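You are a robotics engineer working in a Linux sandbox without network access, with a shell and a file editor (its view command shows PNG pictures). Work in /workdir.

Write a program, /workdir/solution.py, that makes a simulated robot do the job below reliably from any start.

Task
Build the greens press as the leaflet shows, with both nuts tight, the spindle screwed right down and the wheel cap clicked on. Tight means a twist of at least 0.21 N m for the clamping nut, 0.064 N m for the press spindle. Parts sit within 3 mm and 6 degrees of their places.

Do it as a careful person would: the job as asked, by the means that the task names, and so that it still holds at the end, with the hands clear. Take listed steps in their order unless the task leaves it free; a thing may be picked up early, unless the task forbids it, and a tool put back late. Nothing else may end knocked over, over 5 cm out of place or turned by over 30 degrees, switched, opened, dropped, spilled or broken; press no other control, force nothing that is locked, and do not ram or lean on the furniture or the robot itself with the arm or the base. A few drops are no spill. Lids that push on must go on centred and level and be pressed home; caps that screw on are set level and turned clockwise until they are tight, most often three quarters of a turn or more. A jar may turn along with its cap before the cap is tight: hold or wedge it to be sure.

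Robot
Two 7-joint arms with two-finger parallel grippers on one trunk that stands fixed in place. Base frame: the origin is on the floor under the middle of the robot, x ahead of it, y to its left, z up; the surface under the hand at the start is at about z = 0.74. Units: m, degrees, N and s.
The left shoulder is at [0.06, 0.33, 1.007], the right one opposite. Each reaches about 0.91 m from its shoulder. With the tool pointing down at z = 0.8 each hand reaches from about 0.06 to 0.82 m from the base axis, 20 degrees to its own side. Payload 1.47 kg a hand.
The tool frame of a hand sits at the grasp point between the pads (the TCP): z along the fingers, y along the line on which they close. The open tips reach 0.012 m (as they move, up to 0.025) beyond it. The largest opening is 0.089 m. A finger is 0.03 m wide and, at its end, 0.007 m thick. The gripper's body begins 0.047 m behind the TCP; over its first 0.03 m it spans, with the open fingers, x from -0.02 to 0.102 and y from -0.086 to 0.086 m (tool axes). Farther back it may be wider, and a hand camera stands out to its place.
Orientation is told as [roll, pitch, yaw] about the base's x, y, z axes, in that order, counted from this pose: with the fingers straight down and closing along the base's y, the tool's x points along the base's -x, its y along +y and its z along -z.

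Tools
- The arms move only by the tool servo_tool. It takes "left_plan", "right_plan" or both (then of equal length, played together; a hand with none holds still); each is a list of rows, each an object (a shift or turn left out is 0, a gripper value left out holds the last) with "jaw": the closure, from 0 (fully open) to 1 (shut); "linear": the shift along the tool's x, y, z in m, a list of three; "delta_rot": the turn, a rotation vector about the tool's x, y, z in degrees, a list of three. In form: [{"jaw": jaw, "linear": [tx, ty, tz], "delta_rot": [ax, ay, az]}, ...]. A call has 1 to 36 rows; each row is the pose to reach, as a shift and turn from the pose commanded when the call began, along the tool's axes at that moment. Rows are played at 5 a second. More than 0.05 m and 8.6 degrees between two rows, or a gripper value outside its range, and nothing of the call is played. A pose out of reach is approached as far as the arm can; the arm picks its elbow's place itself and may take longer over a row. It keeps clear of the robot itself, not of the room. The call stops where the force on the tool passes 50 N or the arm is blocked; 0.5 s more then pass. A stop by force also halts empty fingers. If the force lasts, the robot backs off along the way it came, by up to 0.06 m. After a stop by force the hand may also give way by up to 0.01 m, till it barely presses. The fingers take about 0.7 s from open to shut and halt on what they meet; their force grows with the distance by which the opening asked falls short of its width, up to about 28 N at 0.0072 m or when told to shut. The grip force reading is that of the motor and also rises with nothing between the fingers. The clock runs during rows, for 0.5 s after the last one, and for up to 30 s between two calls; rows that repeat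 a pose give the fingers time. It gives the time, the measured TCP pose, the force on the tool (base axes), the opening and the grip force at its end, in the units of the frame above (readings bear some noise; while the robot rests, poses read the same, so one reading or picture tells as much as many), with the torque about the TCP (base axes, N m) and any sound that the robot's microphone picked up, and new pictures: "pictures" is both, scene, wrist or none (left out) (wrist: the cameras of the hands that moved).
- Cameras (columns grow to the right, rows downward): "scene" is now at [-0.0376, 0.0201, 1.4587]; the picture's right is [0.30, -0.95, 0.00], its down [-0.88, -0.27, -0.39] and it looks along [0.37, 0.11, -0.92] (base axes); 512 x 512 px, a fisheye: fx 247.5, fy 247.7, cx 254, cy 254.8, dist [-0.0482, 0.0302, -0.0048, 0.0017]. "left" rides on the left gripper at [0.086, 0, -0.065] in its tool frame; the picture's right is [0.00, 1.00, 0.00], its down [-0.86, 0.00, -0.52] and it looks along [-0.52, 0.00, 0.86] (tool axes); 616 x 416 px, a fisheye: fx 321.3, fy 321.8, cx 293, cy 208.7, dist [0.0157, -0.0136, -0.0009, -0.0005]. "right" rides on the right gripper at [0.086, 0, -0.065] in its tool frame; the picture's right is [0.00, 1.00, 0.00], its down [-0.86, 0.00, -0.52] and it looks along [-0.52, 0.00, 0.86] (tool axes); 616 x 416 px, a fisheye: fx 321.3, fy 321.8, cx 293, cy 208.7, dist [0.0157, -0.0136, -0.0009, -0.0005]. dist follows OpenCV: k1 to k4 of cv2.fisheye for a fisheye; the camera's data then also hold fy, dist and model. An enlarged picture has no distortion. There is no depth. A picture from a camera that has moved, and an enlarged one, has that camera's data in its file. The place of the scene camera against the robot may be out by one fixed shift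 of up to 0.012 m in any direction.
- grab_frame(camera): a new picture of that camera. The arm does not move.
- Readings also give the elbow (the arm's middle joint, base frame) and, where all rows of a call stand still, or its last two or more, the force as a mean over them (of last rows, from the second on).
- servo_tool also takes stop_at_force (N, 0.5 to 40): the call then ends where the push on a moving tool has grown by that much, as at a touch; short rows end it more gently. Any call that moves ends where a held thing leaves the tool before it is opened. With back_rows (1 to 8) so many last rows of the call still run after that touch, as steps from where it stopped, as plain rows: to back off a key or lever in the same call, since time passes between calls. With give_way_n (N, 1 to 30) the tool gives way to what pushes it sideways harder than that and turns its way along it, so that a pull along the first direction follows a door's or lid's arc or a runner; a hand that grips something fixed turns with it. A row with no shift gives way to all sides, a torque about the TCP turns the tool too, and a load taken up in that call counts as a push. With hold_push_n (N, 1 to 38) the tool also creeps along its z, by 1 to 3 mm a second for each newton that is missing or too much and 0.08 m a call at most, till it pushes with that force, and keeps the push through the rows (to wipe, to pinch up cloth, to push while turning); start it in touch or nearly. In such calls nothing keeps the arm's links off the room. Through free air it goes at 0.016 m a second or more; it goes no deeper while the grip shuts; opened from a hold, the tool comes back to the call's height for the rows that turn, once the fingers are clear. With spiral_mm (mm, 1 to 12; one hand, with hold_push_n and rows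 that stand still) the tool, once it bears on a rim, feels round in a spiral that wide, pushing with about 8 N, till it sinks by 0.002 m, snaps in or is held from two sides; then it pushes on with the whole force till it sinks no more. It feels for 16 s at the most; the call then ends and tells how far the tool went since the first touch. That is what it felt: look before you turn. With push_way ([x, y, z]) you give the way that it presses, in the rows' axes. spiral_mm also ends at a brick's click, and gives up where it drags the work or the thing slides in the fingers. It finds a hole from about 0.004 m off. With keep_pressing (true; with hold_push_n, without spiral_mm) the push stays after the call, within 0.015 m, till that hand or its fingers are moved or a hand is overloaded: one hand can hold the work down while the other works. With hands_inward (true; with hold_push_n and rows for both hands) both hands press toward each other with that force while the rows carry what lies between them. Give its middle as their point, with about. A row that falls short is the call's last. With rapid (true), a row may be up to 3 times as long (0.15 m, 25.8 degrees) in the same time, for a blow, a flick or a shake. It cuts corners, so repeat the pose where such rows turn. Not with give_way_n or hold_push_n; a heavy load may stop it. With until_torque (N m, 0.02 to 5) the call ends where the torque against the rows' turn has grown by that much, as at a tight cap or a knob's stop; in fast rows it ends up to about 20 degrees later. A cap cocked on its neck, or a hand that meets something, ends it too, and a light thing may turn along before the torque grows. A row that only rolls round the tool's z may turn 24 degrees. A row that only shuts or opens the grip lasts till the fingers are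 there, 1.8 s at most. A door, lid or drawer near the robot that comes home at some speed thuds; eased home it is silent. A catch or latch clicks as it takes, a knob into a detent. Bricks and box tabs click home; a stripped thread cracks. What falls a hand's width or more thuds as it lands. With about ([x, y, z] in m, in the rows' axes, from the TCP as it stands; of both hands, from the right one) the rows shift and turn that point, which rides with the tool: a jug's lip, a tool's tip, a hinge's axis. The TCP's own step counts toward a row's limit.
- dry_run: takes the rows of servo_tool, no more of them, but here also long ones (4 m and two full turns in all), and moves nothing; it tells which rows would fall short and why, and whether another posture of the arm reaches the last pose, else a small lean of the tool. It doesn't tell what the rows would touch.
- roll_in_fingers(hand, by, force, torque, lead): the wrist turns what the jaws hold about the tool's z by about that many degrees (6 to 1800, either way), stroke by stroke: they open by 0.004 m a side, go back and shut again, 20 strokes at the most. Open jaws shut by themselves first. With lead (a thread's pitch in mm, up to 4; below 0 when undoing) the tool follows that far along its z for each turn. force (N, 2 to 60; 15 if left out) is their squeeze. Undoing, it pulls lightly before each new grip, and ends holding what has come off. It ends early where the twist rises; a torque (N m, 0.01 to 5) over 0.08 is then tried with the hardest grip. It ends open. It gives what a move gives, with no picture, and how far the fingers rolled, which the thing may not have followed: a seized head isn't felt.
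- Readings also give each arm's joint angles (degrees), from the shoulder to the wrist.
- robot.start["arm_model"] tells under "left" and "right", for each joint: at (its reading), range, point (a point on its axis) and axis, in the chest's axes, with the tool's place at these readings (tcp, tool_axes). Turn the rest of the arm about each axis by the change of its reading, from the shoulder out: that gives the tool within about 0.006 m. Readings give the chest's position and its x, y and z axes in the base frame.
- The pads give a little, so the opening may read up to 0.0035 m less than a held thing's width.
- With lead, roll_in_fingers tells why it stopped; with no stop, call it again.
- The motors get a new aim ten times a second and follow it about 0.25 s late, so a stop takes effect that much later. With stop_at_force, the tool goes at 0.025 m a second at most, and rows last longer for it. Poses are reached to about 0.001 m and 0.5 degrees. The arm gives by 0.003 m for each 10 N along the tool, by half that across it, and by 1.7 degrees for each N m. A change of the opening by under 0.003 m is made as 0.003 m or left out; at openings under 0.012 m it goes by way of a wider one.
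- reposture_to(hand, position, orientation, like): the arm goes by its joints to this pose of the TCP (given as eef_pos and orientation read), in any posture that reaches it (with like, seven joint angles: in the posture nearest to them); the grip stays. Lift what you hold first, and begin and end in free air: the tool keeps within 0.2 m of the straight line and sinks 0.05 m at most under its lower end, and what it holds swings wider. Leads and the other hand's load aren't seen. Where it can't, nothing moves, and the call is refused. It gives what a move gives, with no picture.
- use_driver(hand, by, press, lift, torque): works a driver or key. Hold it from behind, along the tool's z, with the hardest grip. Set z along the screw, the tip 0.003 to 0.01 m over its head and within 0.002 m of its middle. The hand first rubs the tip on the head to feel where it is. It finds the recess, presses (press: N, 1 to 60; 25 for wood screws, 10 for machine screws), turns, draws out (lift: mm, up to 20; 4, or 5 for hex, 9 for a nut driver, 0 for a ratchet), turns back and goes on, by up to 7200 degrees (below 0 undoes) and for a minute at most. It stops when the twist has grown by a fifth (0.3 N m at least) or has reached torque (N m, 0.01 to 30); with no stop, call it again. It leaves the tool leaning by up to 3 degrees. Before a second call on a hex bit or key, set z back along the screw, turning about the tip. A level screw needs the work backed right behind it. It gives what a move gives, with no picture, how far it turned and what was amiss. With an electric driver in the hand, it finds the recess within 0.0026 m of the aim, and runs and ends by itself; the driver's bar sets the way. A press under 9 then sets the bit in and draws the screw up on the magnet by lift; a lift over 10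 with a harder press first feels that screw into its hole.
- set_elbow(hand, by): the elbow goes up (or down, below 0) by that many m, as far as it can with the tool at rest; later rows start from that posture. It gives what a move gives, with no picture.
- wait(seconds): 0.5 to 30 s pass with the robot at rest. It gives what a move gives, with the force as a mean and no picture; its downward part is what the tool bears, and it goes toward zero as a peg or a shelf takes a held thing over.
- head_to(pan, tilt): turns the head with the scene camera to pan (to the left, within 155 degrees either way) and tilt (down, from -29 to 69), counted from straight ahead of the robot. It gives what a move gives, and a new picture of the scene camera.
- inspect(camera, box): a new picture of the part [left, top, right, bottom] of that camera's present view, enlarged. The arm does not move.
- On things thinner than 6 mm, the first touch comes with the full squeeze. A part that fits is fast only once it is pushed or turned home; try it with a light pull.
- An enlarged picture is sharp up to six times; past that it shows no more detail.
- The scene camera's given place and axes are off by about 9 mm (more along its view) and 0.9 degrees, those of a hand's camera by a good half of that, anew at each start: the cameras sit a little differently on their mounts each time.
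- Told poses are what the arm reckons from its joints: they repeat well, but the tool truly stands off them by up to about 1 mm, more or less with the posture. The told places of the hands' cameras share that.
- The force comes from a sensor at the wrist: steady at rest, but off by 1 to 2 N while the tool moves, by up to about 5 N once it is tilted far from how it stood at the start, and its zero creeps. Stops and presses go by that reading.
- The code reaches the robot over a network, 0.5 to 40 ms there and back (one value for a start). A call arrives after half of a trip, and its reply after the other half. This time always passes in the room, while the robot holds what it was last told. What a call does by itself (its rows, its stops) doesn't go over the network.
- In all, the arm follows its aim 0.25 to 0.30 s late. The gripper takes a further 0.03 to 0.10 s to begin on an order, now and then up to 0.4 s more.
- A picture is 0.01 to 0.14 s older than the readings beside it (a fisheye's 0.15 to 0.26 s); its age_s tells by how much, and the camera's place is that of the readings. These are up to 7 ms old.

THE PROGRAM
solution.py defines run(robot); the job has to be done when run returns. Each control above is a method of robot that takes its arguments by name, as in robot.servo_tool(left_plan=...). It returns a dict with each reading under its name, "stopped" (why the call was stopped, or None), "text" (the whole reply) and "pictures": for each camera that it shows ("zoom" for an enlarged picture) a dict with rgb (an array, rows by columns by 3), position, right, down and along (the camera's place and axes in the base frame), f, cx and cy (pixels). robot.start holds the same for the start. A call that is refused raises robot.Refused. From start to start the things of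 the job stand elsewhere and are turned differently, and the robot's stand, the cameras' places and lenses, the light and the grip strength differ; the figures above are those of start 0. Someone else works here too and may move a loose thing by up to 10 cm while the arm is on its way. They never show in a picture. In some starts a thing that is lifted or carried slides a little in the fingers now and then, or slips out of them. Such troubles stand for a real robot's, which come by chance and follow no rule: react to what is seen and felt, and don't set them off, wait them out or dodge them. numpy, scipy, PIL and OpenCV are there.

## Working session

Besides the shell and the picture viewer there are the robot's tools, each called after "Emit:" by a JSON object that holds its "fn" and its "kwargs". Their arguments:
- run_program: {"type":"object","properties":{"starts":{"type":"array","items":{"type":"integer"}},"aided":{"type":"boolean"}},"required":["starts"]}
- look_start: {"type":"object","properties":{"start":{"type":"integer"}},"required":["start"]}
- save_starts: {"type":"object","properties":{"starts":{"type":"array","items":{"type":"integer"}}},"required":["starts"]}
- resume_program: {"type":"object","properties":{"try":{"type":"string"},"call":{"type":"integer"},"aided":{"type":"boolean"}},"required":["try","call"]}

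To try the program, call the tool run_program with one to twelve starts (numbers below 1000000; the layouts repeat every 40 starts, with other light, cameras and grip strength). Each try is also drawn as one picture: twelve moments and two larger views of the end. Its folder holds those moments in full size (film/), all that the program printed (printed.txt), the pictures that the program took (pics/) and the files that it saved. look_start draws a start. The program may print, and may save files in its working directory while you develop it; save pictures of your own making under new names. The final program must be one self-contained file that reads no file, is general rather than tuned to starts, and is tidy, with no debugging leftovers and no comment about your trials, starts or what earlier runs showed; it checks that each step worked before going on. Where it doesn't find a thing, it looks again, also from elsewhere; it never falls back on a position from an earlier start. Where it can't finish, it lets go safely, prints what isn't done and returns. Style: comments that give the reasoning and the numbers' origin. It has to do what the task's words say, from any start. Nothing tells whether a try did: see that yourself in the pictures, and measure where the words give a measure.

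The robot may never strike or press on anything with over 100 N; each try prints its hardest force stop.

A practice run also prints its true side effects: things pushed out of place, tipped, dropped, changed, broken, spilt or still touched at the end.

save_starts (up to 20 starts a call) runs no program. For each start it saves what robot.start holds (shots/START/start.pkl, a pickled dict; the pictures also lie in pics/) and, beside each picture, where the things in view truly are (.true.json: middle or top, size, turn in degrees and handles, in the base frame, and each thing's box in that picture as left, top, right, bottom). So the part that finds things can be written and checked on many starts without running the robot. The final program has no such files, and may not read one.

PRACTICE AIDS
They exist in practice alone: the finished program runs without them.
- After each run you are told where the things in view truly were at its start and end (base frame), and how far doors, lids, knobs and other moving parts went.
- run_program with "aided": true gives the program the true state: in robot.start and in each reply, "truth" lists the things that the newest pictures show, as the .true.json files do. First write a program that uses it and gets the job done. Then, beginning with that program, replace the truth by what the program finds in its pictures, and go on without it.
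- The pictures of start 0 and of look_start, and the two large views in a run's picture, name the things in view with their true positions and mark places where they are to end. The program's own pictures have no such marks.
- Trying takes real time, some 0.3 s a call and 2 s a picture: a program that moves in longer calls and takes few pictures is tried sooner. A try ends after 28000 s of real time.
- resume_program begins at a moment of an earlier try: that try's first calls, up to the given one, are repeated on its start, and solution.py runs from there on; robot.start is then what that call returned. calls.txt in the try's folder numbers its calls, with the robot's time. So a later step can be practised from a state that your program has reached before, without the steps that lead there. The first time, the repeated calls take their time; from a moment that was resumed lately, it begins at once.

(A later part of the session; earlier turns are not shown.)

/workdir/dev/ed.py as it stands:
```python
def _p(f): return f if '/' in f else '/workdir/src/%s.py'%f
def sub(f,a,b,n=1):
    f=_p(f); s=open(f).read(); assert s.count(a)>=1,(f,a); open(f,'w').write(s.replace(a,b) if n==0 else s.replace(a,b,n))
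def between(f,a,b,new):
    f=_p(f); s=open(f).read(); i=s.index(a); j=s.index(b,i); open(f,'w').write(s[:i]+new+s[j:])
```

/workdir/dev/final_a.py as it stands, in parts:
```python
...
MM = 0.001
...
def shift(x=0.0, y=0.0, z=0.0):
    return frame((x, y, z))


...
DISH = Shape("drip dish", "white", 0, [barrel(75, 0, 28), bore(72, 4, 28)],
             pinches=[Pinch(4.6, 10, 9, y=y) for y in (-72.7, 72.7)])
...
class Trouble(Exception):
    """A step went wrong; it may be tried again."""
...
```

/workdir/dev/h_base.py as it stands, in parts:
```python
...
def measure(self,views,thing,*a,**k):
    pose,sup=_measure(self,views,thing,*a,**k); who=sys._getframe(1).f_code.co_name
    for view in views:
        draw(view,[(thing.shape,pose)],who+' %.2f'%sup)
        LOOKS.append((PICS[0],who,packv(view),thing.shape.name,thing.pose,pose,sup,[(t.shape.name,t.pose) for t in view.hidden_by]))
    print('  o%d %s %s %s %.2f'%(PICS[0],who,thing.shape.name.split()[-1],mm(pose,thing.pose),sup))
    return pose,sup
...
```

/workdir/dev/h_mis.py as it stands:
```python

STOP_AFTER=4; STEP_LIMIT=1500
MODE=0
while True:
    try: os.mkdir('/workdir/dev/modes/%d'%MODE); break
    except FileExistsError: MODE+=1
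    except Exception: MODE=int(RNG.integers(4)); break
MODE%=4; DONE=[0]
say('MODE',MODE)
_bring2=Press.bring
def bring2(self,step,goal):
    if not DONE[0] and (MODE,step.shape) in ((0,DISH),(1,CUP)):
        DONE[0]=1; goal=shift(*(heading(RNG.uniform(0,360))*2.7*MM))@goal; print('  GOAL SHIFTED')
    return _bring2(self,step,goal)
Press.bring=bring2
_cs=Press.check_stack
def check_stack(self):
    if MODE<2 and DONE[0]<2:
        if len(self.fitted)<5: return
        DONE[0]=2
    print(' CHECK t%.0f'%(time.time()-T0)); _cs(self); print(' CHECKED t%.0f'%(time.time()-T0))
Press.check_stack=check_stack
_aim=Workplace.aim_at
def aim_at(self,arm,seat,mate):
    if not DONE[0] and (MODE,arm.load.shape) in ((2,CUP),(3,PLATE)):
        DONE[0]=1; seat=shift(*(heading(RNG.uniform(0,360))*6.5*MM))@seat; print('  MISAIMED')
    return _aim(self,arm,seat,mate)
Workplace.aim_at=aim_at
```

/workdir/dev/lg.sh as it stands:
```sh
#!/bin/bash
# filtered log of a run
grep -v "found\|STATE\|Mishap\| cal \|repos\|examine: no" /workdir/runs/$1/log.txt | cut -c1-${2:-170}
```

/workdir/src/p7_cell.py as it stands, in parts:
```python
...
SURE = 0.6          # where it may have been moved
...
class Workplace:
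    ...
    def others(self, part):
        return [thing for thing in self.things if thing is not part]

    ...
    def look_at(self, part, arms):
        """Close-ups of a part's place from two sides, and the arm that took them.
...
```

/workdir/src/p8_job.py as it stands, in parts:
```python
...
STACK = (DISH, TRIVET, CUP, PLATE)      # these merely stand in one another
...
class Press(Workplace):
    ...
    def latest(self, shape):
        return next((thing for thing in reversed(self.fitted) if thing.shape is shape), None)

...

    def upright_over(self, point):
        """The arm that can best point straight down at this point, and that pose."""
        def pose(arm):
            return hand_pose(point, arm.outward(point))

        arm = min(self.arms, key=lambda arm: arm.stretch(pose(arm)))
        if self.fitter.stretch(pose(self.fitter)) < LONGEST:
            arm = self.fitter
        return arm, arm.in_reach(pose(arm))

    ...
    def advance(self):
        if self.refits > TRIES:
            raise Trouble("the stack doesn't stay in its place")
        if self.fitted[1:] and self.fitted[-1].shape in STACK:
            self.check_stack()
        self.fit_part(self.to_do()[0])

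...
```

```bash
cd /workdir; for s in 335 332; do echo "##### $s"; dev/lg.sh 050_start$s 130 | grep -v "^   #"; done
```

```text
##### 335
MODE 1
=== step 0 drip dish t245 call 79
  o1 locate_stand stand [-0.3 -1.2 0.0|0.0 0.0 0.0] 0.87
  o2 locate_stand stand [-1.0 -1.6 0.0|0.0 0.0 0.0] 0.83
  stand [0.6807 0.1437] 98.84
 pick drip dish left (0.675 0.391 z14 lean0 b0) [15.  0. -0.] w5 roomy t255 call 88
  o3 sight dish [0.1 -1.5 0.0|0.0 0.0 0.0] 0.77
  o4 take dish [0.1 0.2 0.0|-0.0 0.0 -0.0] 0.83
  o5 feel_load dish [-0.2 -1.3 0.0|0.0 0.0 -0.0] 0.69
    SLID [-0.0 0.1 -0.7|0.3 0.1 -0.0] 0.72 w3.5
  o7 let_go dish [-0.1 -0.1 0.0|0.0 0.0 0.0] 0.83
  off [-0.5 -0.5 0.0|-0.0 -0.0 -180.0]
=== step 1 cross trivet t283 call 108
 pick cross trivet left (0.572 0.608 z6 lean0 b38) [38.  0. -0.] w12 roomy t283 call 108
  o8 sight trivet [-0.4 -1.0 0.0|0.0 0.0 0.1] 0.93
  o9 take trivet [-0.7 0.9 0.0|0.0 -0.0 -0.1] 0.72
  o10 feel_load trivet [-1.1 0.1 0.0|-0.0 -0.0 -0.1] 0.77
    SLID [0.1 -0.0 2.1|-0.3 -0.7 -0.0] 0.67 w12.0
  o12 let_go trivet [-1.8 -0.4 0.0|0.0 0.0 0.1] 0.72
  off [-0.9 -1.2 0.0|-0.0 -0.0 -179.9]
=== step 2 strainer cup t312 call 128
  GOAL SHIFTED
 pick strainer cup left (0.488 0.395 z30 lean0 b0) [ 0.  0. -0.] w5 roomy t312 call 128
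  o13 sight cup [-0.9 -0.8 0.0|0.0 0.0 -0.0] 0.80
  o14 take cup [-0.5 -0.8 0.0|0.0 0.0 -0.0] 0.73
  o15 feel_load cup [-1.1 -1.1 0.0|-0.0 -0.0 0.1] 0.80
    SLID [0.0 0.0 -0.8|0.4 0.0 0.0] 0.86 w3.5
  o17 let_go cup [-1.2 -1.1 0.0|0.0 0.0 0.0] 0.76
  off [-1.1 -0.9 0.0|-0.0 -0.0 -180.0]
=== step 3 press plate t338 call 147
 pick press plate left (0.676 -0.092 z37 lean0 b-0) [-30.  20.  -0.] w24 roomy t338 call 147
  o18 sight plate [-0.0 2.4 0.0|0.0 0.0 -0.0] 0.93
  o19 take plate [0.3 0.4 0.0|0.0 0.0 -0.0] 0.92
  o20 feel_load plate [0.2 0.2 0.0|-0.0 0.0 0.1] 0.92
  o21 let_go plate [-0.5 0.1 0.0|0.0 0.0 0.0] 0.82
  off [0.1 0.5 0.0|-0.0 -0.0 -90.0]
 CHECK t362
  o23 check_stack dish [-0.4 -0.8 0.0|0.0 0.0 0.0] 0.83
  o25 check_stack trivet [0.0 0.0 0.0|0.0 0.0 0.0] 0.00
  o27 check_stack cup [0.2 1.8 0.0|0.0 0.0 0.0] 0.81
  o29 check_stack plate [0.2 0.3 0.0|0.0 0.0 0.0] 0.85
 CHECKED t369
=== step 4 long sleeve t369 call 172
 pick long sleeve left (0.757 0.514 z63 lean0 b-0) [-0. 30. -0.] w22 roomy t369 call 172
  o30 sight sleeve [-0.8 -1.2 0.0|0.0 0.0 -0.0] 0.96
  o31 take sleeve [0.0 0.3 0.0|-0.0 -0.0 -0.0] 0.97
  o32 feel_load sleeve [0.1 0.1 0.0|-0.0 -0.0 0.8] 0.98
  o33 aim_at stand [0.3 0.4 0.0|0.0 0.0 0.0] 0.95
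  o34 let_go sleeve [-0.3 -0.1 0.0|-0.0 -0.0 -0.0] 0.97
  off [0.4 -0.2 0.0|0.0 0.0 -90.0]
calls 193 t402 jmax [ 67.  53.  54. 139.  41.  84. 139.]
##### 332
MODE 3
=== step 0 drip dish t243 call 79
  o1 locate_stand stand [-1.4 -0.6 0.0|0.0 0.0 0.0] 0.89
  o2 locate_stand stand [-1.6 -0.5 0.0|0.0 0.0 0.0] 0.75
  stand [0.6805 0.1535] 93.79
 pick drip dish left (0.660 0.387 z14 lean0 b0) [30.  0. -0.] w5 roomy t253 call 88
  o3 sight dish [-1.6 -0.0 0.0|0.0 0.0 0.0] 0.78
  o4 take dish [1.5 0.8 0.0|-0.0 0.0 0.0] 0.89
  o5 feel_load dish [0.7 -0.7 0.0|0.0 -0.0 -0.0] 0.70
    SLID [0.1 -0.2 -0.1|-0.6 -0.3 -0.0] 0.57 w4.0
  o7 let_go dish [1.0 -0.4 0.0|0.0 -0.0 0.0] 0.75
 pick drip dish left (0.682 0.153 z24 lean0 b-101) [-86.  -0.  -0.] w5 roomy t283 call 108
  o8 sight dish [-0.1 0.0 0.0|-0.0 0.0 -0.0] 0.77
  o9 take dish [0.4 0.1 0.0|0.0 -0.0 -0.0] 0.66
  o10 feel_load dish [0.8 0.4 0.0|0.0 0.0 0.0] 0.65
    SLID [0.2 -0.1 0.3|-0.4 -0.4 0.0] 0.62 w4.4
  o12 let_go dish [0.2 -0.0 0.0|0.0 0.0 0.0] 0.79
  off [1.0 -0.6 0.0|-0.0 -0.0 -180.0]
 CHECK t310
  o14 check_stack dish [1.1 -0.6 0.0|0.0 0.0 0.0] 0.80
 CHECKED t315
=== step 1 cross trivet t315 call 134
 pick cross trivet left (0.656 0.584 z6 lean0 b41) [41.  0. -0.] w12 roomy t315 call 134
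  o15 sight trivet [-2.3 -0.4 0.0|0.0 0.0 0.1] 0.87
  o16 take trivet [-0.5 0.3 0.0|-0.0 -0.0 -0.1] 0.72
  o17 feel_load trivet [-1.2 0.8 0.0|0.0 0.0 0.1] 0.76
    SLID [-0.0 -0.1 2.2|-0.3 -0.7 0.0] 0.70 w12.0
  o19 let_go trivet [-1.0 0.8 0.0|0.0 0.0 0.1] 0.73
  off [0.4 1.2 0.0|-0.0 -0.0 -179.9]
 CHECK t340
  o21 check_stack dish [1.1 -0.8 0.0|0.0 0.0 0.0] 0.78
  o23 check_stack trivet [1.2 0.4 0.0|0.0 0.0 0.0] 0.81
 CHECKED t346
=== step 2 strainer cup t346 call 159
 pick strainer cup left (0.478 0.352 z30 lean0 b0) [ 0.  0. -0.] w5 roomy t346 call 159
  o24 sight cup [-2.1 0.2 0.0|0.0 0.0 0.0] 0.75
  o25 take cup [1.5 0.1 0.0|0.0 -0.0 -0.0] 0.69
  o26 feel_load cup [-0.2 -1.0 0.0|0.0 0.0 -0.0] 0.75
    SLID [0.1 -0.1 -0.4|0.2 -0.1 0.0] 0.65 w4.4
  o28 let_go cup [0.2 -0.6 0.0|0.0 0.0 0.0] 0.82
 pick strainer cup left (0.681 0.152 z56 lean0 b-86) [-86.   0.  -0.] w5 roomy t371 call 178
  o29 sight cup [0.1 0.2 0.0|0.0 0.0 0.0] 0.81
  o30 take cup [-0.1 -0.2 0.0|-0.0 -0.0 0.0] 0.74
  o31 feel_load cup [0.9 -0.4 0.0|-0.0 0.0 -0.1] 0.71
    SLID [-0.1 0.1 -0.0|0.1 0.2 -0.0] 0.71 w4.4
  o33 let_go cup [0.3 -0.3 0.0|-0.0 -0.0 -0.0] 0.77
  off [0.6 0.2 0.0|0.0 0.0 180.0]
 CHECK t388
  o35 check_stack dish [1.5 -0.9 0.0|0.0 0.0 0.0] 0.80
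  o37 check_stack trivet [0.0 0.0 0.0|0.0 0.0 0.0] 0.00
  o39 check_stack cup [0.8 -0.1 0.0|0.0 0.0 0.0] 0.84
 CHECKED t394
=== step 3 press plate t394 call 204
 pick press plate left (0.696 -0.079 z37 lean0 b-0) [-30.  20.  -0.] w24 roomy t394 call 204
  o40 sight plate [-0.5 -0.2 0.0|0.0 0.0 0.0] 0.92
  o41 take plate [0.2 0.5 0.0|0.0 -0.0 0.0] 0.96
  MISAIMED
  o42 feel_load plate [0.0 -0.6 0.0|-0.0 -0.0 0.2] 0.79
  o43 let_go plate [-1.0 -0.2 0.0|-0.0 0.0 0.0] 0.79
 pick press plate left (0.678 0.155 z67 lean0 b19) [-11.   0.  -0.] w24 roomy t424 call 227
  o44 sight plate [-0.1 0.4 0.0|0.0 -0.0 -0.0] 0.76
  o45 take plate [0.3 0.6 0.0|-0.0 0.0 0.0] 0.81
TROUBLE the press plate didn't come along: stopped in row 6 (left hand): the held thing left the tool; the commanded pose is now t
 CHECK t436
  o47 check_stack dish [-1.1 0.7 0.0|0.0 0.0 0.0] 0.85
  o49 check_stack trivet [0.0 0.0 0.0|0.0 0.0 0.0] 0.00
  o51 check_stack cup [-4.7 3.0 0.0|0.0 0.0 0.0] 0.78
TROUBLE the strainer cup has been shifted
 CHECK t444
  o53 check_stack dish [-1.4 0.7 0.0|0.0 0.0 0.0] 0.83
  o55 check_stack trivet [-2.7 3.2 0.0|0.0 0.0 0.0] 0.59
 CHECKED t451
=== step 2 strainer cup t451 call 256
 pick strainer cup left (0.676 0.157 z56 lean0 b94) [-86.   0.  -0.] w5 roomy t451 call 256
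  o56 sight cup [-0.6 -0.1 0.0|0.0 0.0 0.0] 0.72
  o57 take cup [0.5 -0.4 0.0|-0.0 0.0 0.0] 0.62
  o58 feel_load cup [-0.4 -2.2 0.0|0.0 0.0 0.0] 0.74
    SLID [0.1 -0.0 -1.0|0.1 -0.1 -0.0] 0.62 w4.4
  o60 let_go cup [-0.0 -0.1 0.0|-0.0 -0.0 -0.0] 0.69
  off [0.4 0.1 0.0|-0.0 0.0 -0.0]
 CHECK t473
  o62 check_stack dish [-3.2 -0.2 0.0|0.0 0.0 0.0] 0.76
TROUBLE the drip dish has been shifted
=== step 0 drip dish t480 call 285
  o63 locate_stand stand [0.0 0.3 0.0|0.0 0.0 0.0] 0.92
  o64 locate_stand stand [-0.0 0.2 0.0|0.0 0.0 0.0] 0.85
  stand [0.6805 0.1538] 93.77
 pick strainer cup left (0.681 0.154 z56 lean0 b94) [-11.  20.  -0.] w5 roomy t487 call 291
  o65 sight cup [0.7 -0.3 0.0|0.0 0.0 0.0] 0.75
  o66 take cup [-0.6 0.6 0.0|-0.0 0.0 0.0] 0.77
 set down (0.705 -0.075 z0 lean0 b60) [-45.  20.  -0.] 
  o67 let_go cup [-0.3 0.7 0.0|-0.0 0.0 -0.0] 0.83
 pick cross trivet left (0.681 0.154 z20 lean0 b139) [-41.   0.  -0.] w12 roomy t511 call 307
  o68 sight trivet [-5.2 3.0 0.0|0.0 0.0 -1.0] 0.74
  o69 take trivet [1.1 0.3 0.0|0.0 0.0 -0.1] 0.80
 set down (0.493 0.340 z0 lean0 b-180) [ 0. -0.  0.] 
  o70 let_go trivet [-0.0 0.0 0.0|0.0 0.0 0.6] 0.79
 pick drip dish left (0.677 0.153 z24 lean0 b94) [-71.   0.  -0.] w5 roomy t529 call 323
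  o71 sight dish [0.2 0.4 0.0|0.0 0.0 -0.0] 0.79
  o72 take dish [0.2 0.2 0.0|-0.0 -0.0 -0.0] 0.73
  o73 feel_load dish [-0.2 0.1 0.0|0.0 -0.0 0.0] 0.74
  o74 let_go dish [0.3 0.1 0.0|0.0 0.0 0.0] 0.81
  off [1.4 -0.1 0.0|-0.0 0.0 0.0]
 CHECK t554
  o76 check_stack dish [1.6 0.1 0.0|0.0 0.0 0.0] 0.79
 CHECKED t559
=== step 1 cross trivet t559 call 349
 pick cross trivet left (0.494 0.340 z6 lean0 b-179) [ 1.  0. -0.] w12 roomy t559 call 349
  o77 sight trivet [0.0 -0.2 0.0|0.0 0.0 0.1] 0.82
  o78 take trivet [0.2 1.0 0.0|-0.0 -0.0 0.2] 0.80
  o79 feel_load trivet [-0.6 0.3 0.0|-0.0 -0.0 -0.2] 0.78
  o80 let_go trivet [-1.4 0.4 0.0|0.0 -0.0 0.3] 0.74
  off [-0.7 0.3 0.0|-0.0 0.0 0.3]
 CHECK t579
  o82 check_stack dish [1.4 0.1 0.0|0.0 0.0 0.0] 0.77
  o84 check_stack trivet [-0.1 -0.3 0.0|0.0 0.0 0.0] 0.79
 CHECKED t584
=== step 2 strainer cup t584 call 375
 pick strainer cup left (0.706 -0.074 z30 lean0 b60) [-45.  20.  -0.] w5 roomy t584 call 375
  o85 sight cup [-0.0 0.2 0.0|-0.0 0.0 -0.0] 0.82
  o86 take cup [0.1 1.0 0.0|0.0 0.0 -0.0] 0.78
  o87 feel_load cup [-0.2 0.5 0.0|0.0 -0.0 0.0] 0.77
  o88 let_go cup [0.2 0.1 0.0|0.0 0.0 -0.0] 0.74
  off [0.4 0.2 0.0|-0.0 0.0 -0.0]
 CHECK t609
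  o90 check_stack dish [1.9 -0.4 0.0|0.0 0.0 0.0] 0.78
  o92 check_stack trivet [0.0 0.0 0.0|0.0 0.0 0.0] 0.00
  o94 check_stack cup [0.3 0.4 0.0|0.0 0.0 0.0] 0.73
 CHECKED t616
=== step 3 press plate t616 call 400
  HUNT press plate 21s round 1 0.81(0.684 0.153 z66 lean1 b94) 0.41(0.677 0.144 z75 lean1 b0) 0.38(0.690 0.245 z69 lean126 b124) 0
  o96 IDENT plate at [0.684 0.153 0.768] -> 0.83 (0.683 0.153 z67 lean0 b-0)  4s
 pick press plate left (0.683 0.153 z67 lean0 b94) [-11.   0.  -0.] w24 roomy t741 call 428
  o97 sight plate [0.3 -0.3 0.0|0.0 -0.0 0.0] 0.90
  o98 take plate [-0.2 0.7 0.0|0.0 -0.0 0.0] 0.87
  o99 feel_load plate [0.1 -0.3 0.0|-0.0 0.0 -0.0] 0.68
  o100 let_go plate [0.2 -0.3 0.0|0.0 0.0 0.0] 0.91
  off [1.2 -0.8 0.0|-0.0 -0.0 0.0]
 CHECK t762
  o102 check_stack dish [1.7 0.0 0.0|0.0 0.0 0.0] 0.84
  o104 check_stack trivet [0.0 0.0 0.0|0.0 0.0 0.0] 0.00
  o106 check_stack cup [0.4 0.5 0.0|0.0 0.0 0.0] 0.81
  o108 check_stack plate [1.2 -0.7 0.0|0.0 0.0 0.0] 0.86
 CHECKED t769
=== step 4 long sleeve t769 call 453
 pick long sleeve left (0.814 0.523 z63 lean0 b0) [15. 30. -0.] w22 roomy t769 call 453
  o109 sight sleeve [-1.1 -0.3 0.0|0.0 0.0 0.0] 0.94
  o110 take sleeve [-0.4 0.5 0.0|0.0 0.0 -0.0] 0.88
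  o111 feel_load sleeve [0.2 0.0 0.0|-0.0 0.0 0.3] 0.91
  o112 aim_at stand [0.8 -0.6 0.0|0.0 0.0 0.0] 0.99
  o113 let_go sleeve [-0.8 -0.3 0.0|0.0 -0.0 0.0] 0.97
  off [0.3 -0.8 0.0|0.0 0.0 -105.0]
calls 477 t826 jmax [ 90.  54.  64. 142.  32.  85. 150.]
```

```bash
cd /workdir; for s in 334 336; do echo "##### $s"; dev/lg.sh 050_start$s 130 | grep -v "^   #"; done
```

```text
##### 334
MODE 0
=== step 0 drip dish t246 call 82
  o1 locate_stand stand [-1.0 -0.3 0.0|0.0 0.0 0.0] 0.89
  o2 locate_stand stand [-1.2 -0.4 0.0|0.0 0.0 0.0] 0.71
  stand [0.6444 0.1392] 88.39
  GOAL SHIFTED
 pick drip dish left (0.642 0.373 z14 lean0 b0) [15.  0. -0.] w5 roomy t256 call 91
  o3 sight dish [-2.1 0.1 0.0|0.0 0.0 0.0] 0.81
  o4 take dish [0.2 0.1 0.0|-0.0 -0.0 0.0] 0.77
TROUBLE the drip dish has slipped out
=== step 0 drip dish t272 call 105
  o5 locate_stand stand [0.1 0.1 0.0|0.0 0.0 0.0] 0.89
  o6 locate_stand stand [0.1 0.2 0.0|0.0 0.0 0.0] 0.57
  stand [0.6445 0.1393] 88.38
  HUNT drip dish 15s round 1 0.73(0.647 0.142 z25 lean0 b-0) 0.18(0.415 0.404 z12 lean1 b-0) 0.17(0.652 -0.099 z23 lean2 b0) 0.12(
  o8 IDENT dish at [0.647 0.142 0.75 ] -> 0.82 (0.645 0.142 z24 lean0 b0)  9s
 pick drip dish left (0.645 0.142 z24 lean0 b0) [-60.   0.   0.] w5 roomy t404 call 139
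  o9 sight dish [0.0 -0.0 0.0|0.0 -0.0 -0.0] 0.64
  o10 take dish [0.9 -2.5 0.0|0.0 -0.0 -0.0] 0.68
  o11 feel_load dish [-2.2 -0.3 0.0|-0.0 0.0 0.0] 0.67
    SLID [0.1 -0.1 0.9|0.4 -0.1 -0.0] 0.63 w4.4
  o13 let_go dish [-0.6 -0.7 0.0|-0.0 0.0 -0.0] 0.59
  off [-0.2 -0.2 0.0|0.0 -0.0 -90.0]
=== step 1 cross trivet t429 call 158
 pick cross trivet left (0.610 0.608 z6 lean0 b80) [-10.   0.  -0.] w12 roomy t429 call 158
  o14 sight trivet [-2.3 -0.3 0.0|0.0 0.0 0.1] 0.84
  o15 take trivet [-0.2 -0.4 0.0|-0.0 0.0 -0.3] 0.74
TROUBLE the cross trivet has slipped out
=== step 1 cross trivet t448 call 173
  HUNT cross trivet 17s round 2 0.65(0.644 0.140 z17 lean0 b36) 0.23(0.702 0.182 z17 lean1 b37) 0.20(0.606 0.189 z15 lean1 b38) 0.
  o17 IDENT trivet at [0.644 0.14  0.751] -> 0.73 (0.642 0.138 z20 lean0 b36)  9s
  o19 IDENT trivet at [0.702 0.182 0.751] -> 0.00 (0.726 0.159 z27 lean3 b88)  8s
  o21 IDENT trivet at [0.606 0.189 0.749] -> 0.00 (0.605 0.189 z21 lean0 b36)  9s
  o23 IDENT trivet at [0.554 0.737 0.74 ] -> 0.00 (0.550 0.732 z32 lean23 b89)  6s
  o25 IDENT trivet at [0.698 0.876 0.74 ] -> 0.00 (0.694 0.878 z6 lean0 b-0)  7s
  o27 IDENT trivet at [0.693 0.082 0.776] -> 0.00 (0.733 0.099 z45 lean5 b-2)  9s
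  o29 IDENT trivet at [0.351 0.392 0.75 ] -> 0.00 (0.338 0.367 z25 lean10 b-153)  7s
 pick cross trivet left (0.642 0.138 z20 lean0 b36) [-54.  -0.  -0.] w12 roomy t681 call 239
  o30 sight trivet [-0.7 0.6 0.0|-0.0 0.0 0.0] 0.77
  o31 take trivet [-0.1 -0.3 0.0|0.0 -0.0 -0.1] 0.73
  o32 feel_load trivet [-0.0 -0.1 0.0|-0.0 -0.0 0.1] 0.79
  o33 let_go trivet [-0.6 -0.2 0.0|0.0 0.0 -0.1] 0.74
  off [-0.2 0.0 0.0|0.0 -0.0 -90.1]
=== step 2 strainer cup t704 call 258
 pick strainer cup left (0.423 0.388 z30 lean0 b-0) [15.  0. -0.] w5 roomy t704 call 258
  o34 sight cup [-1.0 -0.8 0.0|0.0 0.0 -0.0] 0.75
  o35 take cup [-0.9 -0.4 0.0|-0.0 -0.0 0.0] 0.76
  o36 feel_load cup [1.2 0.3 0.0|0.0 0.0 0.1] 0.80
    SLID [-0.5 0.4 -3.0|0.5 0.6 -0.0] 0.65 w4.4
  o38 let_go cup [-0.0 0.9 0.0|-0.0 0.0 -0.0] 0.80
  off [-0.5 1.0 0.0|0.0 0.0 -165.0]
=== step 3 press plate t728 call 277
 pick press plate left (0.656 -0.109 z37 lean0 b-0) [-30.  20.  -0.] w24 roomy t728 call 277
  o39 sight plate [-0.7 -1.3 0.0|0.0 0.0 -0.0] 0.91
  o40 take plate [-0.4 -0.4 0.0|-0.0 0.0 -0.0] 0.95
  o41 feel_load plate [0.4 0.0 0.0|0.0 0.0 0.1] 0.91
  o42 let_go plate [-0.4 0.1 0.0|-0.0 -0.0 -0.0] 0.81
  off [0.0 -0.2 0.0|-0.0 -0.0 -75.0]
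 CHECK t751
  o44 check_stack dish [-0.8 -1.4 0.0|0.0 0.0 0.0] 0.79
  o46 check_stack trivet [0.0 0.0 0.0|0.0 0.0 0.0] 0.00
  o48 check_stack cup [-0.8 0.9 0.0|0.0 0.0 0.0] 0.74
  o50 check_stack plate [-0.4 0.7 0.0|0.0 0.0 0.0] 0.68
 CHECKED t758
=== step 4 long sleeve t758 call 302
 pick long sleeve left (0.766 0.475 z63 lean0 b0) [ 0. 30. -0.] w22 roomy t758 call 302
  o51 sight sleeve [-0.4 -1.3 0.0|0.0 0.0 -0.0] 0.93
  o52 take sleeve [-0.2 -0.4 0.0|-0.0 -0.0 -0.0] 0.87
  o53 feel_load sleeve [-0.4 0.3 0.0|-0.0 -0.0 0.0] 0.85
  o54 aim_at stand [-0.3 -0.1 0.0|0.0 0.0 0.0] 0.96
  o55 let_go sleeve [-0.2 -0.1 0.0|0.0 0.0 0.0] 0.97
  off [0.1 -0.3 0.0|0.0 0.0 -105.0]
calls 322 t789 jmax [ 98.  76.  74. 156.  47.  85. 150.]
##### 336
MODE 2
=== step 0 drip dish t239 call 75
  o1 locate_stand stand [-0.7 -0.7 0.0|0.0 0.0 0.0] 0.89
  o2 locate_stand stand [-0.1 -0.9 0.0|0.0 0.0 0.0] 0.74
  stand [0.5475 0.2203] 88.60
 pick drip dish left (0.573 0.481 z14 lean0 b0) [30.  0. -0.] w5 roomy t249 call 83
  o3 sight dish [-0.5 -0.3 0.0|0.0 0.0 0.0] 0.84
  o4 take dish [0.3 0.5 0.0|0.0 -0.0 0.0] 0.76
  o5 feel_load dish [-1.8 -0.1 0.0|0.0 0.0 -0.0] 0.73
    SLID [-0.1 0.4 0.1|1.0 0.2 0.0] 0.64 w3.6
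  o7 let_go dish [1.2 -0.8 0.0|0.0 0.0 0.0] 0.64
 pick drip dish left (0.549 0.219 z24 lean0 b-91) [-61.   0.  -0.] w5 roomy t272 call 102
  o8 sight dish [0.0 -0.6 0.0|0.0 0.0 0.0] 0.71
  o9 take dish [0.8 -0.2 0.0|0.0 0.0 0.0] 0.70
  o10 feel_load dish [-1.8 0.3 0.0|-0.0 -0.0 -0.0] 0.74
    SLID [-0.1 -0.1 0.7|0.2 0.6 -0.0] 0.76 w3.6
  o12 let_go dish [-0.2 0.6 0.0|0.0 0.0 0.0] 0.70
  off [-0.2 0.7 0.0|0.0 0.0 -180.0]
 CHECK t294
  o14 check_stack dish [-0.3 0.4 0.0|0.0 0.0 0.0] 0.83
 CHECKED t299
=== step 1 cross trivet t299 call 127
 pick cross trivet left (0.476 0.711 z6 lean0 b17) [17.  0. -0.] w12 roomy t300 call 127
  o15 sight trivet [-1.1 -0.6 0.0|0.0 0.0 0.2] 0.89
  o16 take trivet [-0.2 0.2 0.0|-0.0 0.0 0.1] 0.82
  o17 feel_load trivet [-0.5 -0.1 0.0|-0.0 -0.0 0.0] 0.74
  o18 let_go trivet [-0.3 0.1 0.0|0.0 0.0 -0.1] 0.75
  off [-0.5 -0.5 0.0|0.0 0.0 179.9]
 CHECK t323
  o20 check_stack dish [-0.1 0.2 0.0|0.0 0.0 0.0] 0.79
  o22 check_stack trivet [0.2 -1.1 0.0|0.0 0.0 0.0] 0.79
 CHECKED t329
=== step 2 strainer cup t329 call 153
 pick strainer cup left (0.378 0.453 z30 lean0 b0) [30.  0. -0.] w5 roomy t329 call 153
  o23 sight cup [-0.7 0.6 0.0|0.0 0.0 0.0] 0.78
  o24 take cup [0.3 1.1 0.0|-0.0 0.0 0.0] 0.83
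  MISAIMED
  o25 feel_load cup [1.5 -0.8 0.0|-0.0 -0.0 0.1] 0.77
    SLID [0.1 0.0 -1.4|0.2 -0.0 0.0] 0.79 w3.6
  o27 let_go cup [0.7 -0.8 0.0|0.0 0.0 0.0] 0.81
 pick strainer cup left (0.550 0.226 z56 lean0 b-91) [-61.   0.  -0.] w5 roomy t356 call 174
  o28 sight cup [0.2 0.2 0.0|0.0 0.0 0.0] 0.86
  o29 take cup [1.0 -0.3 0.0|0.0 0.0 0.0] 0.80
  o30 feel_load cup [1.7 -0.7 0.0|-0.0 -0.0 -0.0] 0.81
    SLID [0.2 0.3 -1.2|0.5 -0.3 0.0] 0.87 w3.6
  o32 let_go cup [0.8 -0.3 0.0|0.0 0.0 0.0] 0.80
  off [1.3 -0.7 0.0|0.0 0.0 -180.0]
 CHECK t374
  o34 check_stack dish [0.6 1.9 0.0|0.0 0.0 0.0] 0.83
TROUBLE the drip dish has been shifted
=== step 0 drip dish t381 call 203
  o35 locate_stand stand [0.1 0.0 0.0|0.0 0.0 0.0] 0.92
  o36 locate_stand stand [0.2 -0.0 0.0|0.0 0.0 0.0] 0.89
  stand [0.5477 0.2203] 88.62
 pick strainer cup right (0.548 0.220 z56 lean0 b89) [74. 20. -0.] w5 roomy t389 call 209
  o37 sight cup [0.9 1.1 0.0|0.0 0.0 0.0] 0.82
  o38 take cup [0.6 0.2 0.0|0.0 0.0 -0.0] 0.81
 set down (0.745 -0.000 z0 lean0 b60) [45. 20.  0.] 
  o39 let_go cup [0.3 0.0 0.0|-0.0 -0.0 -0.0] 0.73
 pick cross trivet left (0.548 0.220 z20 lean0 b134) [-46.   0.  -0.] w12 roomy t415 call 228
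  o40 sight trivet [0.2 0.5 0.0|0.0 0.0 -0.1] 0.76
  o41 take trivet [0.4 -0.8 0.0|-0.0 0.0 0.1] 0.72
 set down (0.405 0.460 z0 lean0 b-180) [ 0. -0. -0.] 
  o42 let_go trivet [-0.3 0.5 0.0|0.0 0.0 0.4] 0.87
 pick drip dish left (0.548 0.222 z24 lean0 b89) [-61.   0.  -0.] w5 roomy t439 call 245
  o43 sight dish [0.2 -0.2 0.0|0.0 0.0 0.0] 0.69
  o44 take dish [0.3 -0.8 0.0|0.0 -0.0 0.0] 0.66
  o45 feel_load dish [-1.6 0.3 0.0|0.0 0.0 -0.1] 0.68
    SLID [-0.0 -0.1 0.9|-0.1 0.3 -0.0] 0.68 w3.6
  o47 let_go dish [0.4 -0.1 0.0|0.0 0.0 0.0] 0.70
  off [0.4 -0.2 0.0|0.0 -0.0 0.0]
 CHECK t458
  o49 check_stack dish [0.2 -0.4 0.0|0.0 0.0 0.0] 0.79
 CHECKED t463
=== step 1 cross trivet t463 call 270
 pick cross trivet left (0.406 0.461 z6 lean0 b-180) [ 0.  0. -0.] w12 roomy t463 call 270
  o50 sight trivet [-0.5 0.2 0.0|0.0 0.0 0.0] 0.87
  o51 take trivet [-0.4 -0.5 0.0|0.0 -0.0 0.2] 0.71
  o52 feel_load trivet [0.5 -0.8 0.0|0.0 -0.0 0.1] 0.74
    SLID [-0.0 0.1 -0.9|0.1 -0.2 0.0] 0.74 w12.0
  o54 let_go trivet [0.5 -0.8 0.0|0.0 0.0 -0.1] 0.75
  off [0.2 0.2 0.0|0.0 0.0 -0.1]
 CHECK t483
  o56 check_stack dish [0.2 -0.5 0.0|0.0 0.0 0.0] 0.76
  o58 check_stack trivet [1.0 -0.1 0.0|0.0 0.0 0.0] 0.78
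 CHECKED t488
=== step 2 strainer cup t488 call 295
 pick strainer cup left (0.745 0.000 z30 lean0 b60) [-15.  20.  -0.] w5 roomy t488 call 295
  o59 sight cup [-0.5 -1.6 0.0|0.0 0.0 0.0] 0.75
  o60 take cup [0.4 -0.8 0.0|-0.0 -0.0 -0.0] 0.69
  o61 feel_load cup [-0.3 0.0 0.0|-0.0 0.0 -0.0] 0.72
  o62 let_go cup [-0.4 0.1 0.0|0.0 -0.0 0.0] 0.71
  off [-0.4 0.0 0.0|-0.0 -0.0 0.0]
 CHECK t512
  o64 check_stack dish [0.4 -0.6 0.0|0.0 0.0 0.0] 0.85
  o66 check_stack trivet [0.0 0.0 0.0|0.0 0.0 0.0] 0.00
  o68 check_stack cup [-0.7 -0.4 0.0|0.0 0.0 0.0] 0.82
 CHECKED t519
=== step 3 press plate t519 call 320
 pick press plate left (0.589 -0.046 z37 lean0 b0) [-30.   0.  -0.] w24 roomy t519 call 320
  o69 sight plate [-0.6 -1.0 0.0|0.0 0.0 0.0] 0.82
  o70 take plate [0.0 0.1 0.0|0.0 0.0 0.0] 0.81
  o71 feel_load plate [-0.3 -0.2 0.0|0.0 0.0 -0.0] 0.76
  o72 let_go plate [-0.5 -0.3 0.0|-0.0 -0.0 -0.0] 0.84
  off [0.9 -0.0 0.0|0.0 -0.0 -75.0]
 CHECK t541
  o74 check_stack dish [0.5 -0.7 0.0|0.0 0.0 0.0] 0.83
  o76 check_stack trivet [0.0 0.0 0.0|0.0 0.0 0.0] 0.00
  o78 check_stack cup [-0.5 -0.7 0.0|0.0 0.0 0.0] 0.80
  o80 check_stack plate [1.0 -0.2 0.0|0.0 0.0 0.0] 0.81
 CHECKED t548
=== step 4 long sleeve t548 call 345
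 pick long sleeve left (0.658 0.626 z63 lean0 b0) [15. 30. -0.] w22 roomy t548 call 345
  o81 sight sleeve [-0.8 -0.5 0.0|0.0 0.0 -0.0] 0.96
  o82 take sleeve [0.3 0.4 0.0|0.0 -0.0 0.0] 0.79
  o83 feel_load sleeve [-0.3 -0.0 0.0|-0.0 0.0 -0.0] 0.81
  o84 aim_at stand [0.0 0.1 0.0|0.0 0.0 0.0] 0.86
  o85 let_go sleeve [0.1 0.1 0.0|-0.0 0.0 -0.0] 0.96
  off [0.3 0.3 0.0|0.0 0.0 -120.0]
calls 365 t578 jmax [ 82.  54.  55. 156.  59.  86. 138.]
```

```bash
cd /workdir; cat > /tmp/e2.py <<'EOF'
import sys; sys.path.insert(0,'/workdir/dev')
from ed import *
between('p8_job','    def check_stack(self):','    def upright_over(self, point):','''    def check_stack(self):
        """Putting one part into the stack may shift the others. A part that is no longer
        well within its 3 mm counts as loose again, and so does all that stands on it."""
        views, _ = self.look_at(self.latest(DISH), [self.fitter])
        offset, shifted = np.zeros(3), None
        for part in self.fitted[:0:-1] if views else ():
            pose, support = self.measure(views, part, 6 * MM)
            if support > SURE:      # otherwise it is hidden, and taken to have moved with the part on it
                offset = (pose - part.pose)[:3, 3]
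            if np.linalg.norm(offset) > min(2.8, 2 + 0.2 * self.refits) * MM:
                part.pose, shifted = shift(*offset) @ part.pose, part
        if shifted is not None:
            while shifted in self.fitted:
                self.loose.append(self.fitted.pop())
            self.refits += 1
            raise Trouble(f"the {shifted.shape.name} has been shifted")

''')
sub('p8_job','''        if self.fitted[1:] and self.fitted[-1].shape in STACK:
''','''        # A part that has gone missing may lie on the stack, so it has to be found first.
        if self.fitted and self.fitted[-1].shape in STACK and not any(map(self.missing, STACK)):
''')
EOF
python3 /tmp/e2.py; sed -n '/def check_stack/,/def upright_over/p;/def bring/,$p' src/p8_job.py
cat > /tmp/e3.py <<'EOF'
import sys; sys.path.insert(0,'/workdir/dev')
from ed import *
f='/workdir/dev/h_mis.py'
sub(f,'MODE%=4;','MODE=(3,3,1,2)[MODE%4];')
sub(f,'*2.7*MM','*3.2*MM')
EOF
python3 /tmp/e3.py; rm -rf dev/modes; mkdir -p dev/modes; chmod 777 dev/modes; dev/mk.sh dev/h_base.py dev/h_job.py dev/h_mis.py
```

```text
    def check_stack(self):
        """Putting one part into the stack may shift the others. A part that is no longer
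        well within its 3 mm counts as loose again, and so does all that stands on it."""
        views, _ = self.look_at(self.latest(DISH), [self.fitter])
        offset, shifted = np.zeros(3), None
        for part in self.fitted[:0:-1] if views else ():
            pose, support = self.measure(views, part, 6 * MM)
            if support > SURE:      # otherwise it is hidden, and taken to have moved with the part on it
                offset = (pose - part.pose)[:3, 3]
            if np.linalg.norm(offset) > min(2.8, 2 + 0.2 * self.refits) * MM:
                part.pose, shifted = shift(*offset) @ part.pose, part
        if shifted is not None:
            while shifted in self.fitted:
                self.loose.append(self.fitted.pop())
            self.refits += 1
            raise Trouble(f"the {shifted.shape.name} has been shifted")

    def upright_over(self, point):
    def bring(self, step, goal):
        """Move a part of the step's kind until it is seen to be at the goal. Returns it."""
        # A part that nothing guides is put down again if it is half the allowed 3 mm off.
        guided, puts = step.mate or step.drop or step.base is not STAND, 0
        for _ in range(TRIES + 2):
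            # A part that has slipped out may have landed just where it was to go.
            part = min(self.find(step.shape, [Thing(step.shape, goal)]),
                       key=lambda part: np.linalg.norm((part.pose - goal)[:3, 3]))
            miss = as_step(inverse(goal) @ part.pose)
            miss[2] -= np.clip(miss[2], -step.entry, 0)     # it may be partly screwed in already
            askew = abs(wrap(miss[5], step.shape.period)) if step.shape is TRIVET else 0
            near = np.linalg.norm(miss[:3]) < (4 if guided else min(2.6, 1.4 + 0.2 * puts)) * MM
            if near and max(askew, lean(part.pose)) < 3:
                return part
            moves = lean(part.pose) < 1 and plan_move(part, goal, [self.fitter], self.things, SLANTS_TO_FIT)
            if on_top := [thing for thing in self.loose if thing is not part and thing.shape in STACK
                          and apart(thing.pose, goal) < 0.02]:
                top = max(on_top, key=lambda thing: STACK.index(thing.shape))
                self.bring_closer(top, top.pose, self.fitter)
            elif not moves:
                self.bring_closer(part, goal, self.fitter)
            elif self.sight(pick := moves[0]):
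                self.take(pick)
                seat = moves[1].pose @ inverse(pick.hold)
                self.put_on(self.fitter, seat, pick.opening, self.latest(step.mate), step.drop)
                puts += 1
        raise Trouble(f"the {step.shape.name} doesn't come to rest at its place")

    def fit_part(self, step):
        if step.shape in (DISH, BEAM):
            self.locate_stand()
        seat = self.latest(step.base).pose @ step.seat
        part = self.bring(step, shift(z=step.entry) @ seat)
        if step.shape in THREADS:
            self.screw_down(part, seat)
        if step.shape is NUT and (first := self.latest(NUT)):
            self.screw_down(first, first.pose)      # the second nut may have drawn the beams further down
        if step.shape is SPINDLE:
            self.locate_square(part)
        if step.shape is BUSH and (gap := self.feel_top(part, seat, FIRM)) > 2.5 * MM:
            raise Trouble(f"the bush stands {gap / MM:.0f} mm proud")
        if step.shape is CAP:
            self.feel_top(part, seat, FIRM)
            if not any("snap" in sound for arm in self.arms for sound in arm.heard):
                raise Trouble("the wheel cap didn't click")
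        if step.shape is not SPINDLE:
            part.pose = seat
        self.loose.remove(part)
        self.fitted.append(part)

    def advance(self):
        if self.refits > TRIES:
            raise Trouble("the stack doesn't stay in its place")
        # A part that has gone missing may lie on the stack, so it has to be found first.
        if self.fitted and self.fitted[-1].shape in STACK and not any(map(self.missing, STACK)):
            self.check_stack()
        self.fit_part(self.to_do()[0])

    def insist(self, action):
        """Do something; after a mishap, clear up and try again."""
        for tries in range(TRIES):
            try:
                if tries:
                    self.recover()
                return action()
            except (Trouble, self.robot.Refused) as trouble:
                print(f"Mishap: {trouble}.")
                self.outdated |= isinstance(trouble, Hindrance)
        raise Trouble("it went wrong too often")

    def hands_off(self):
        self.recover()
        for arm in self.arms:
            self.park(arm)


def run(robot):
    press = Press(robot)
    try:
        press.insist(press.take_stock)
        while press.to_do():
            press.insist(press.advance)
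        print("The press is built.")
    except Trouble:
        print("Not done: " + ", ".join(step.shape.name for step in press.to_do()) + ".")
    try:
        press.insist(press.hands_off)
    except Trouble:
        print("The hands could not be moved clear.")
```

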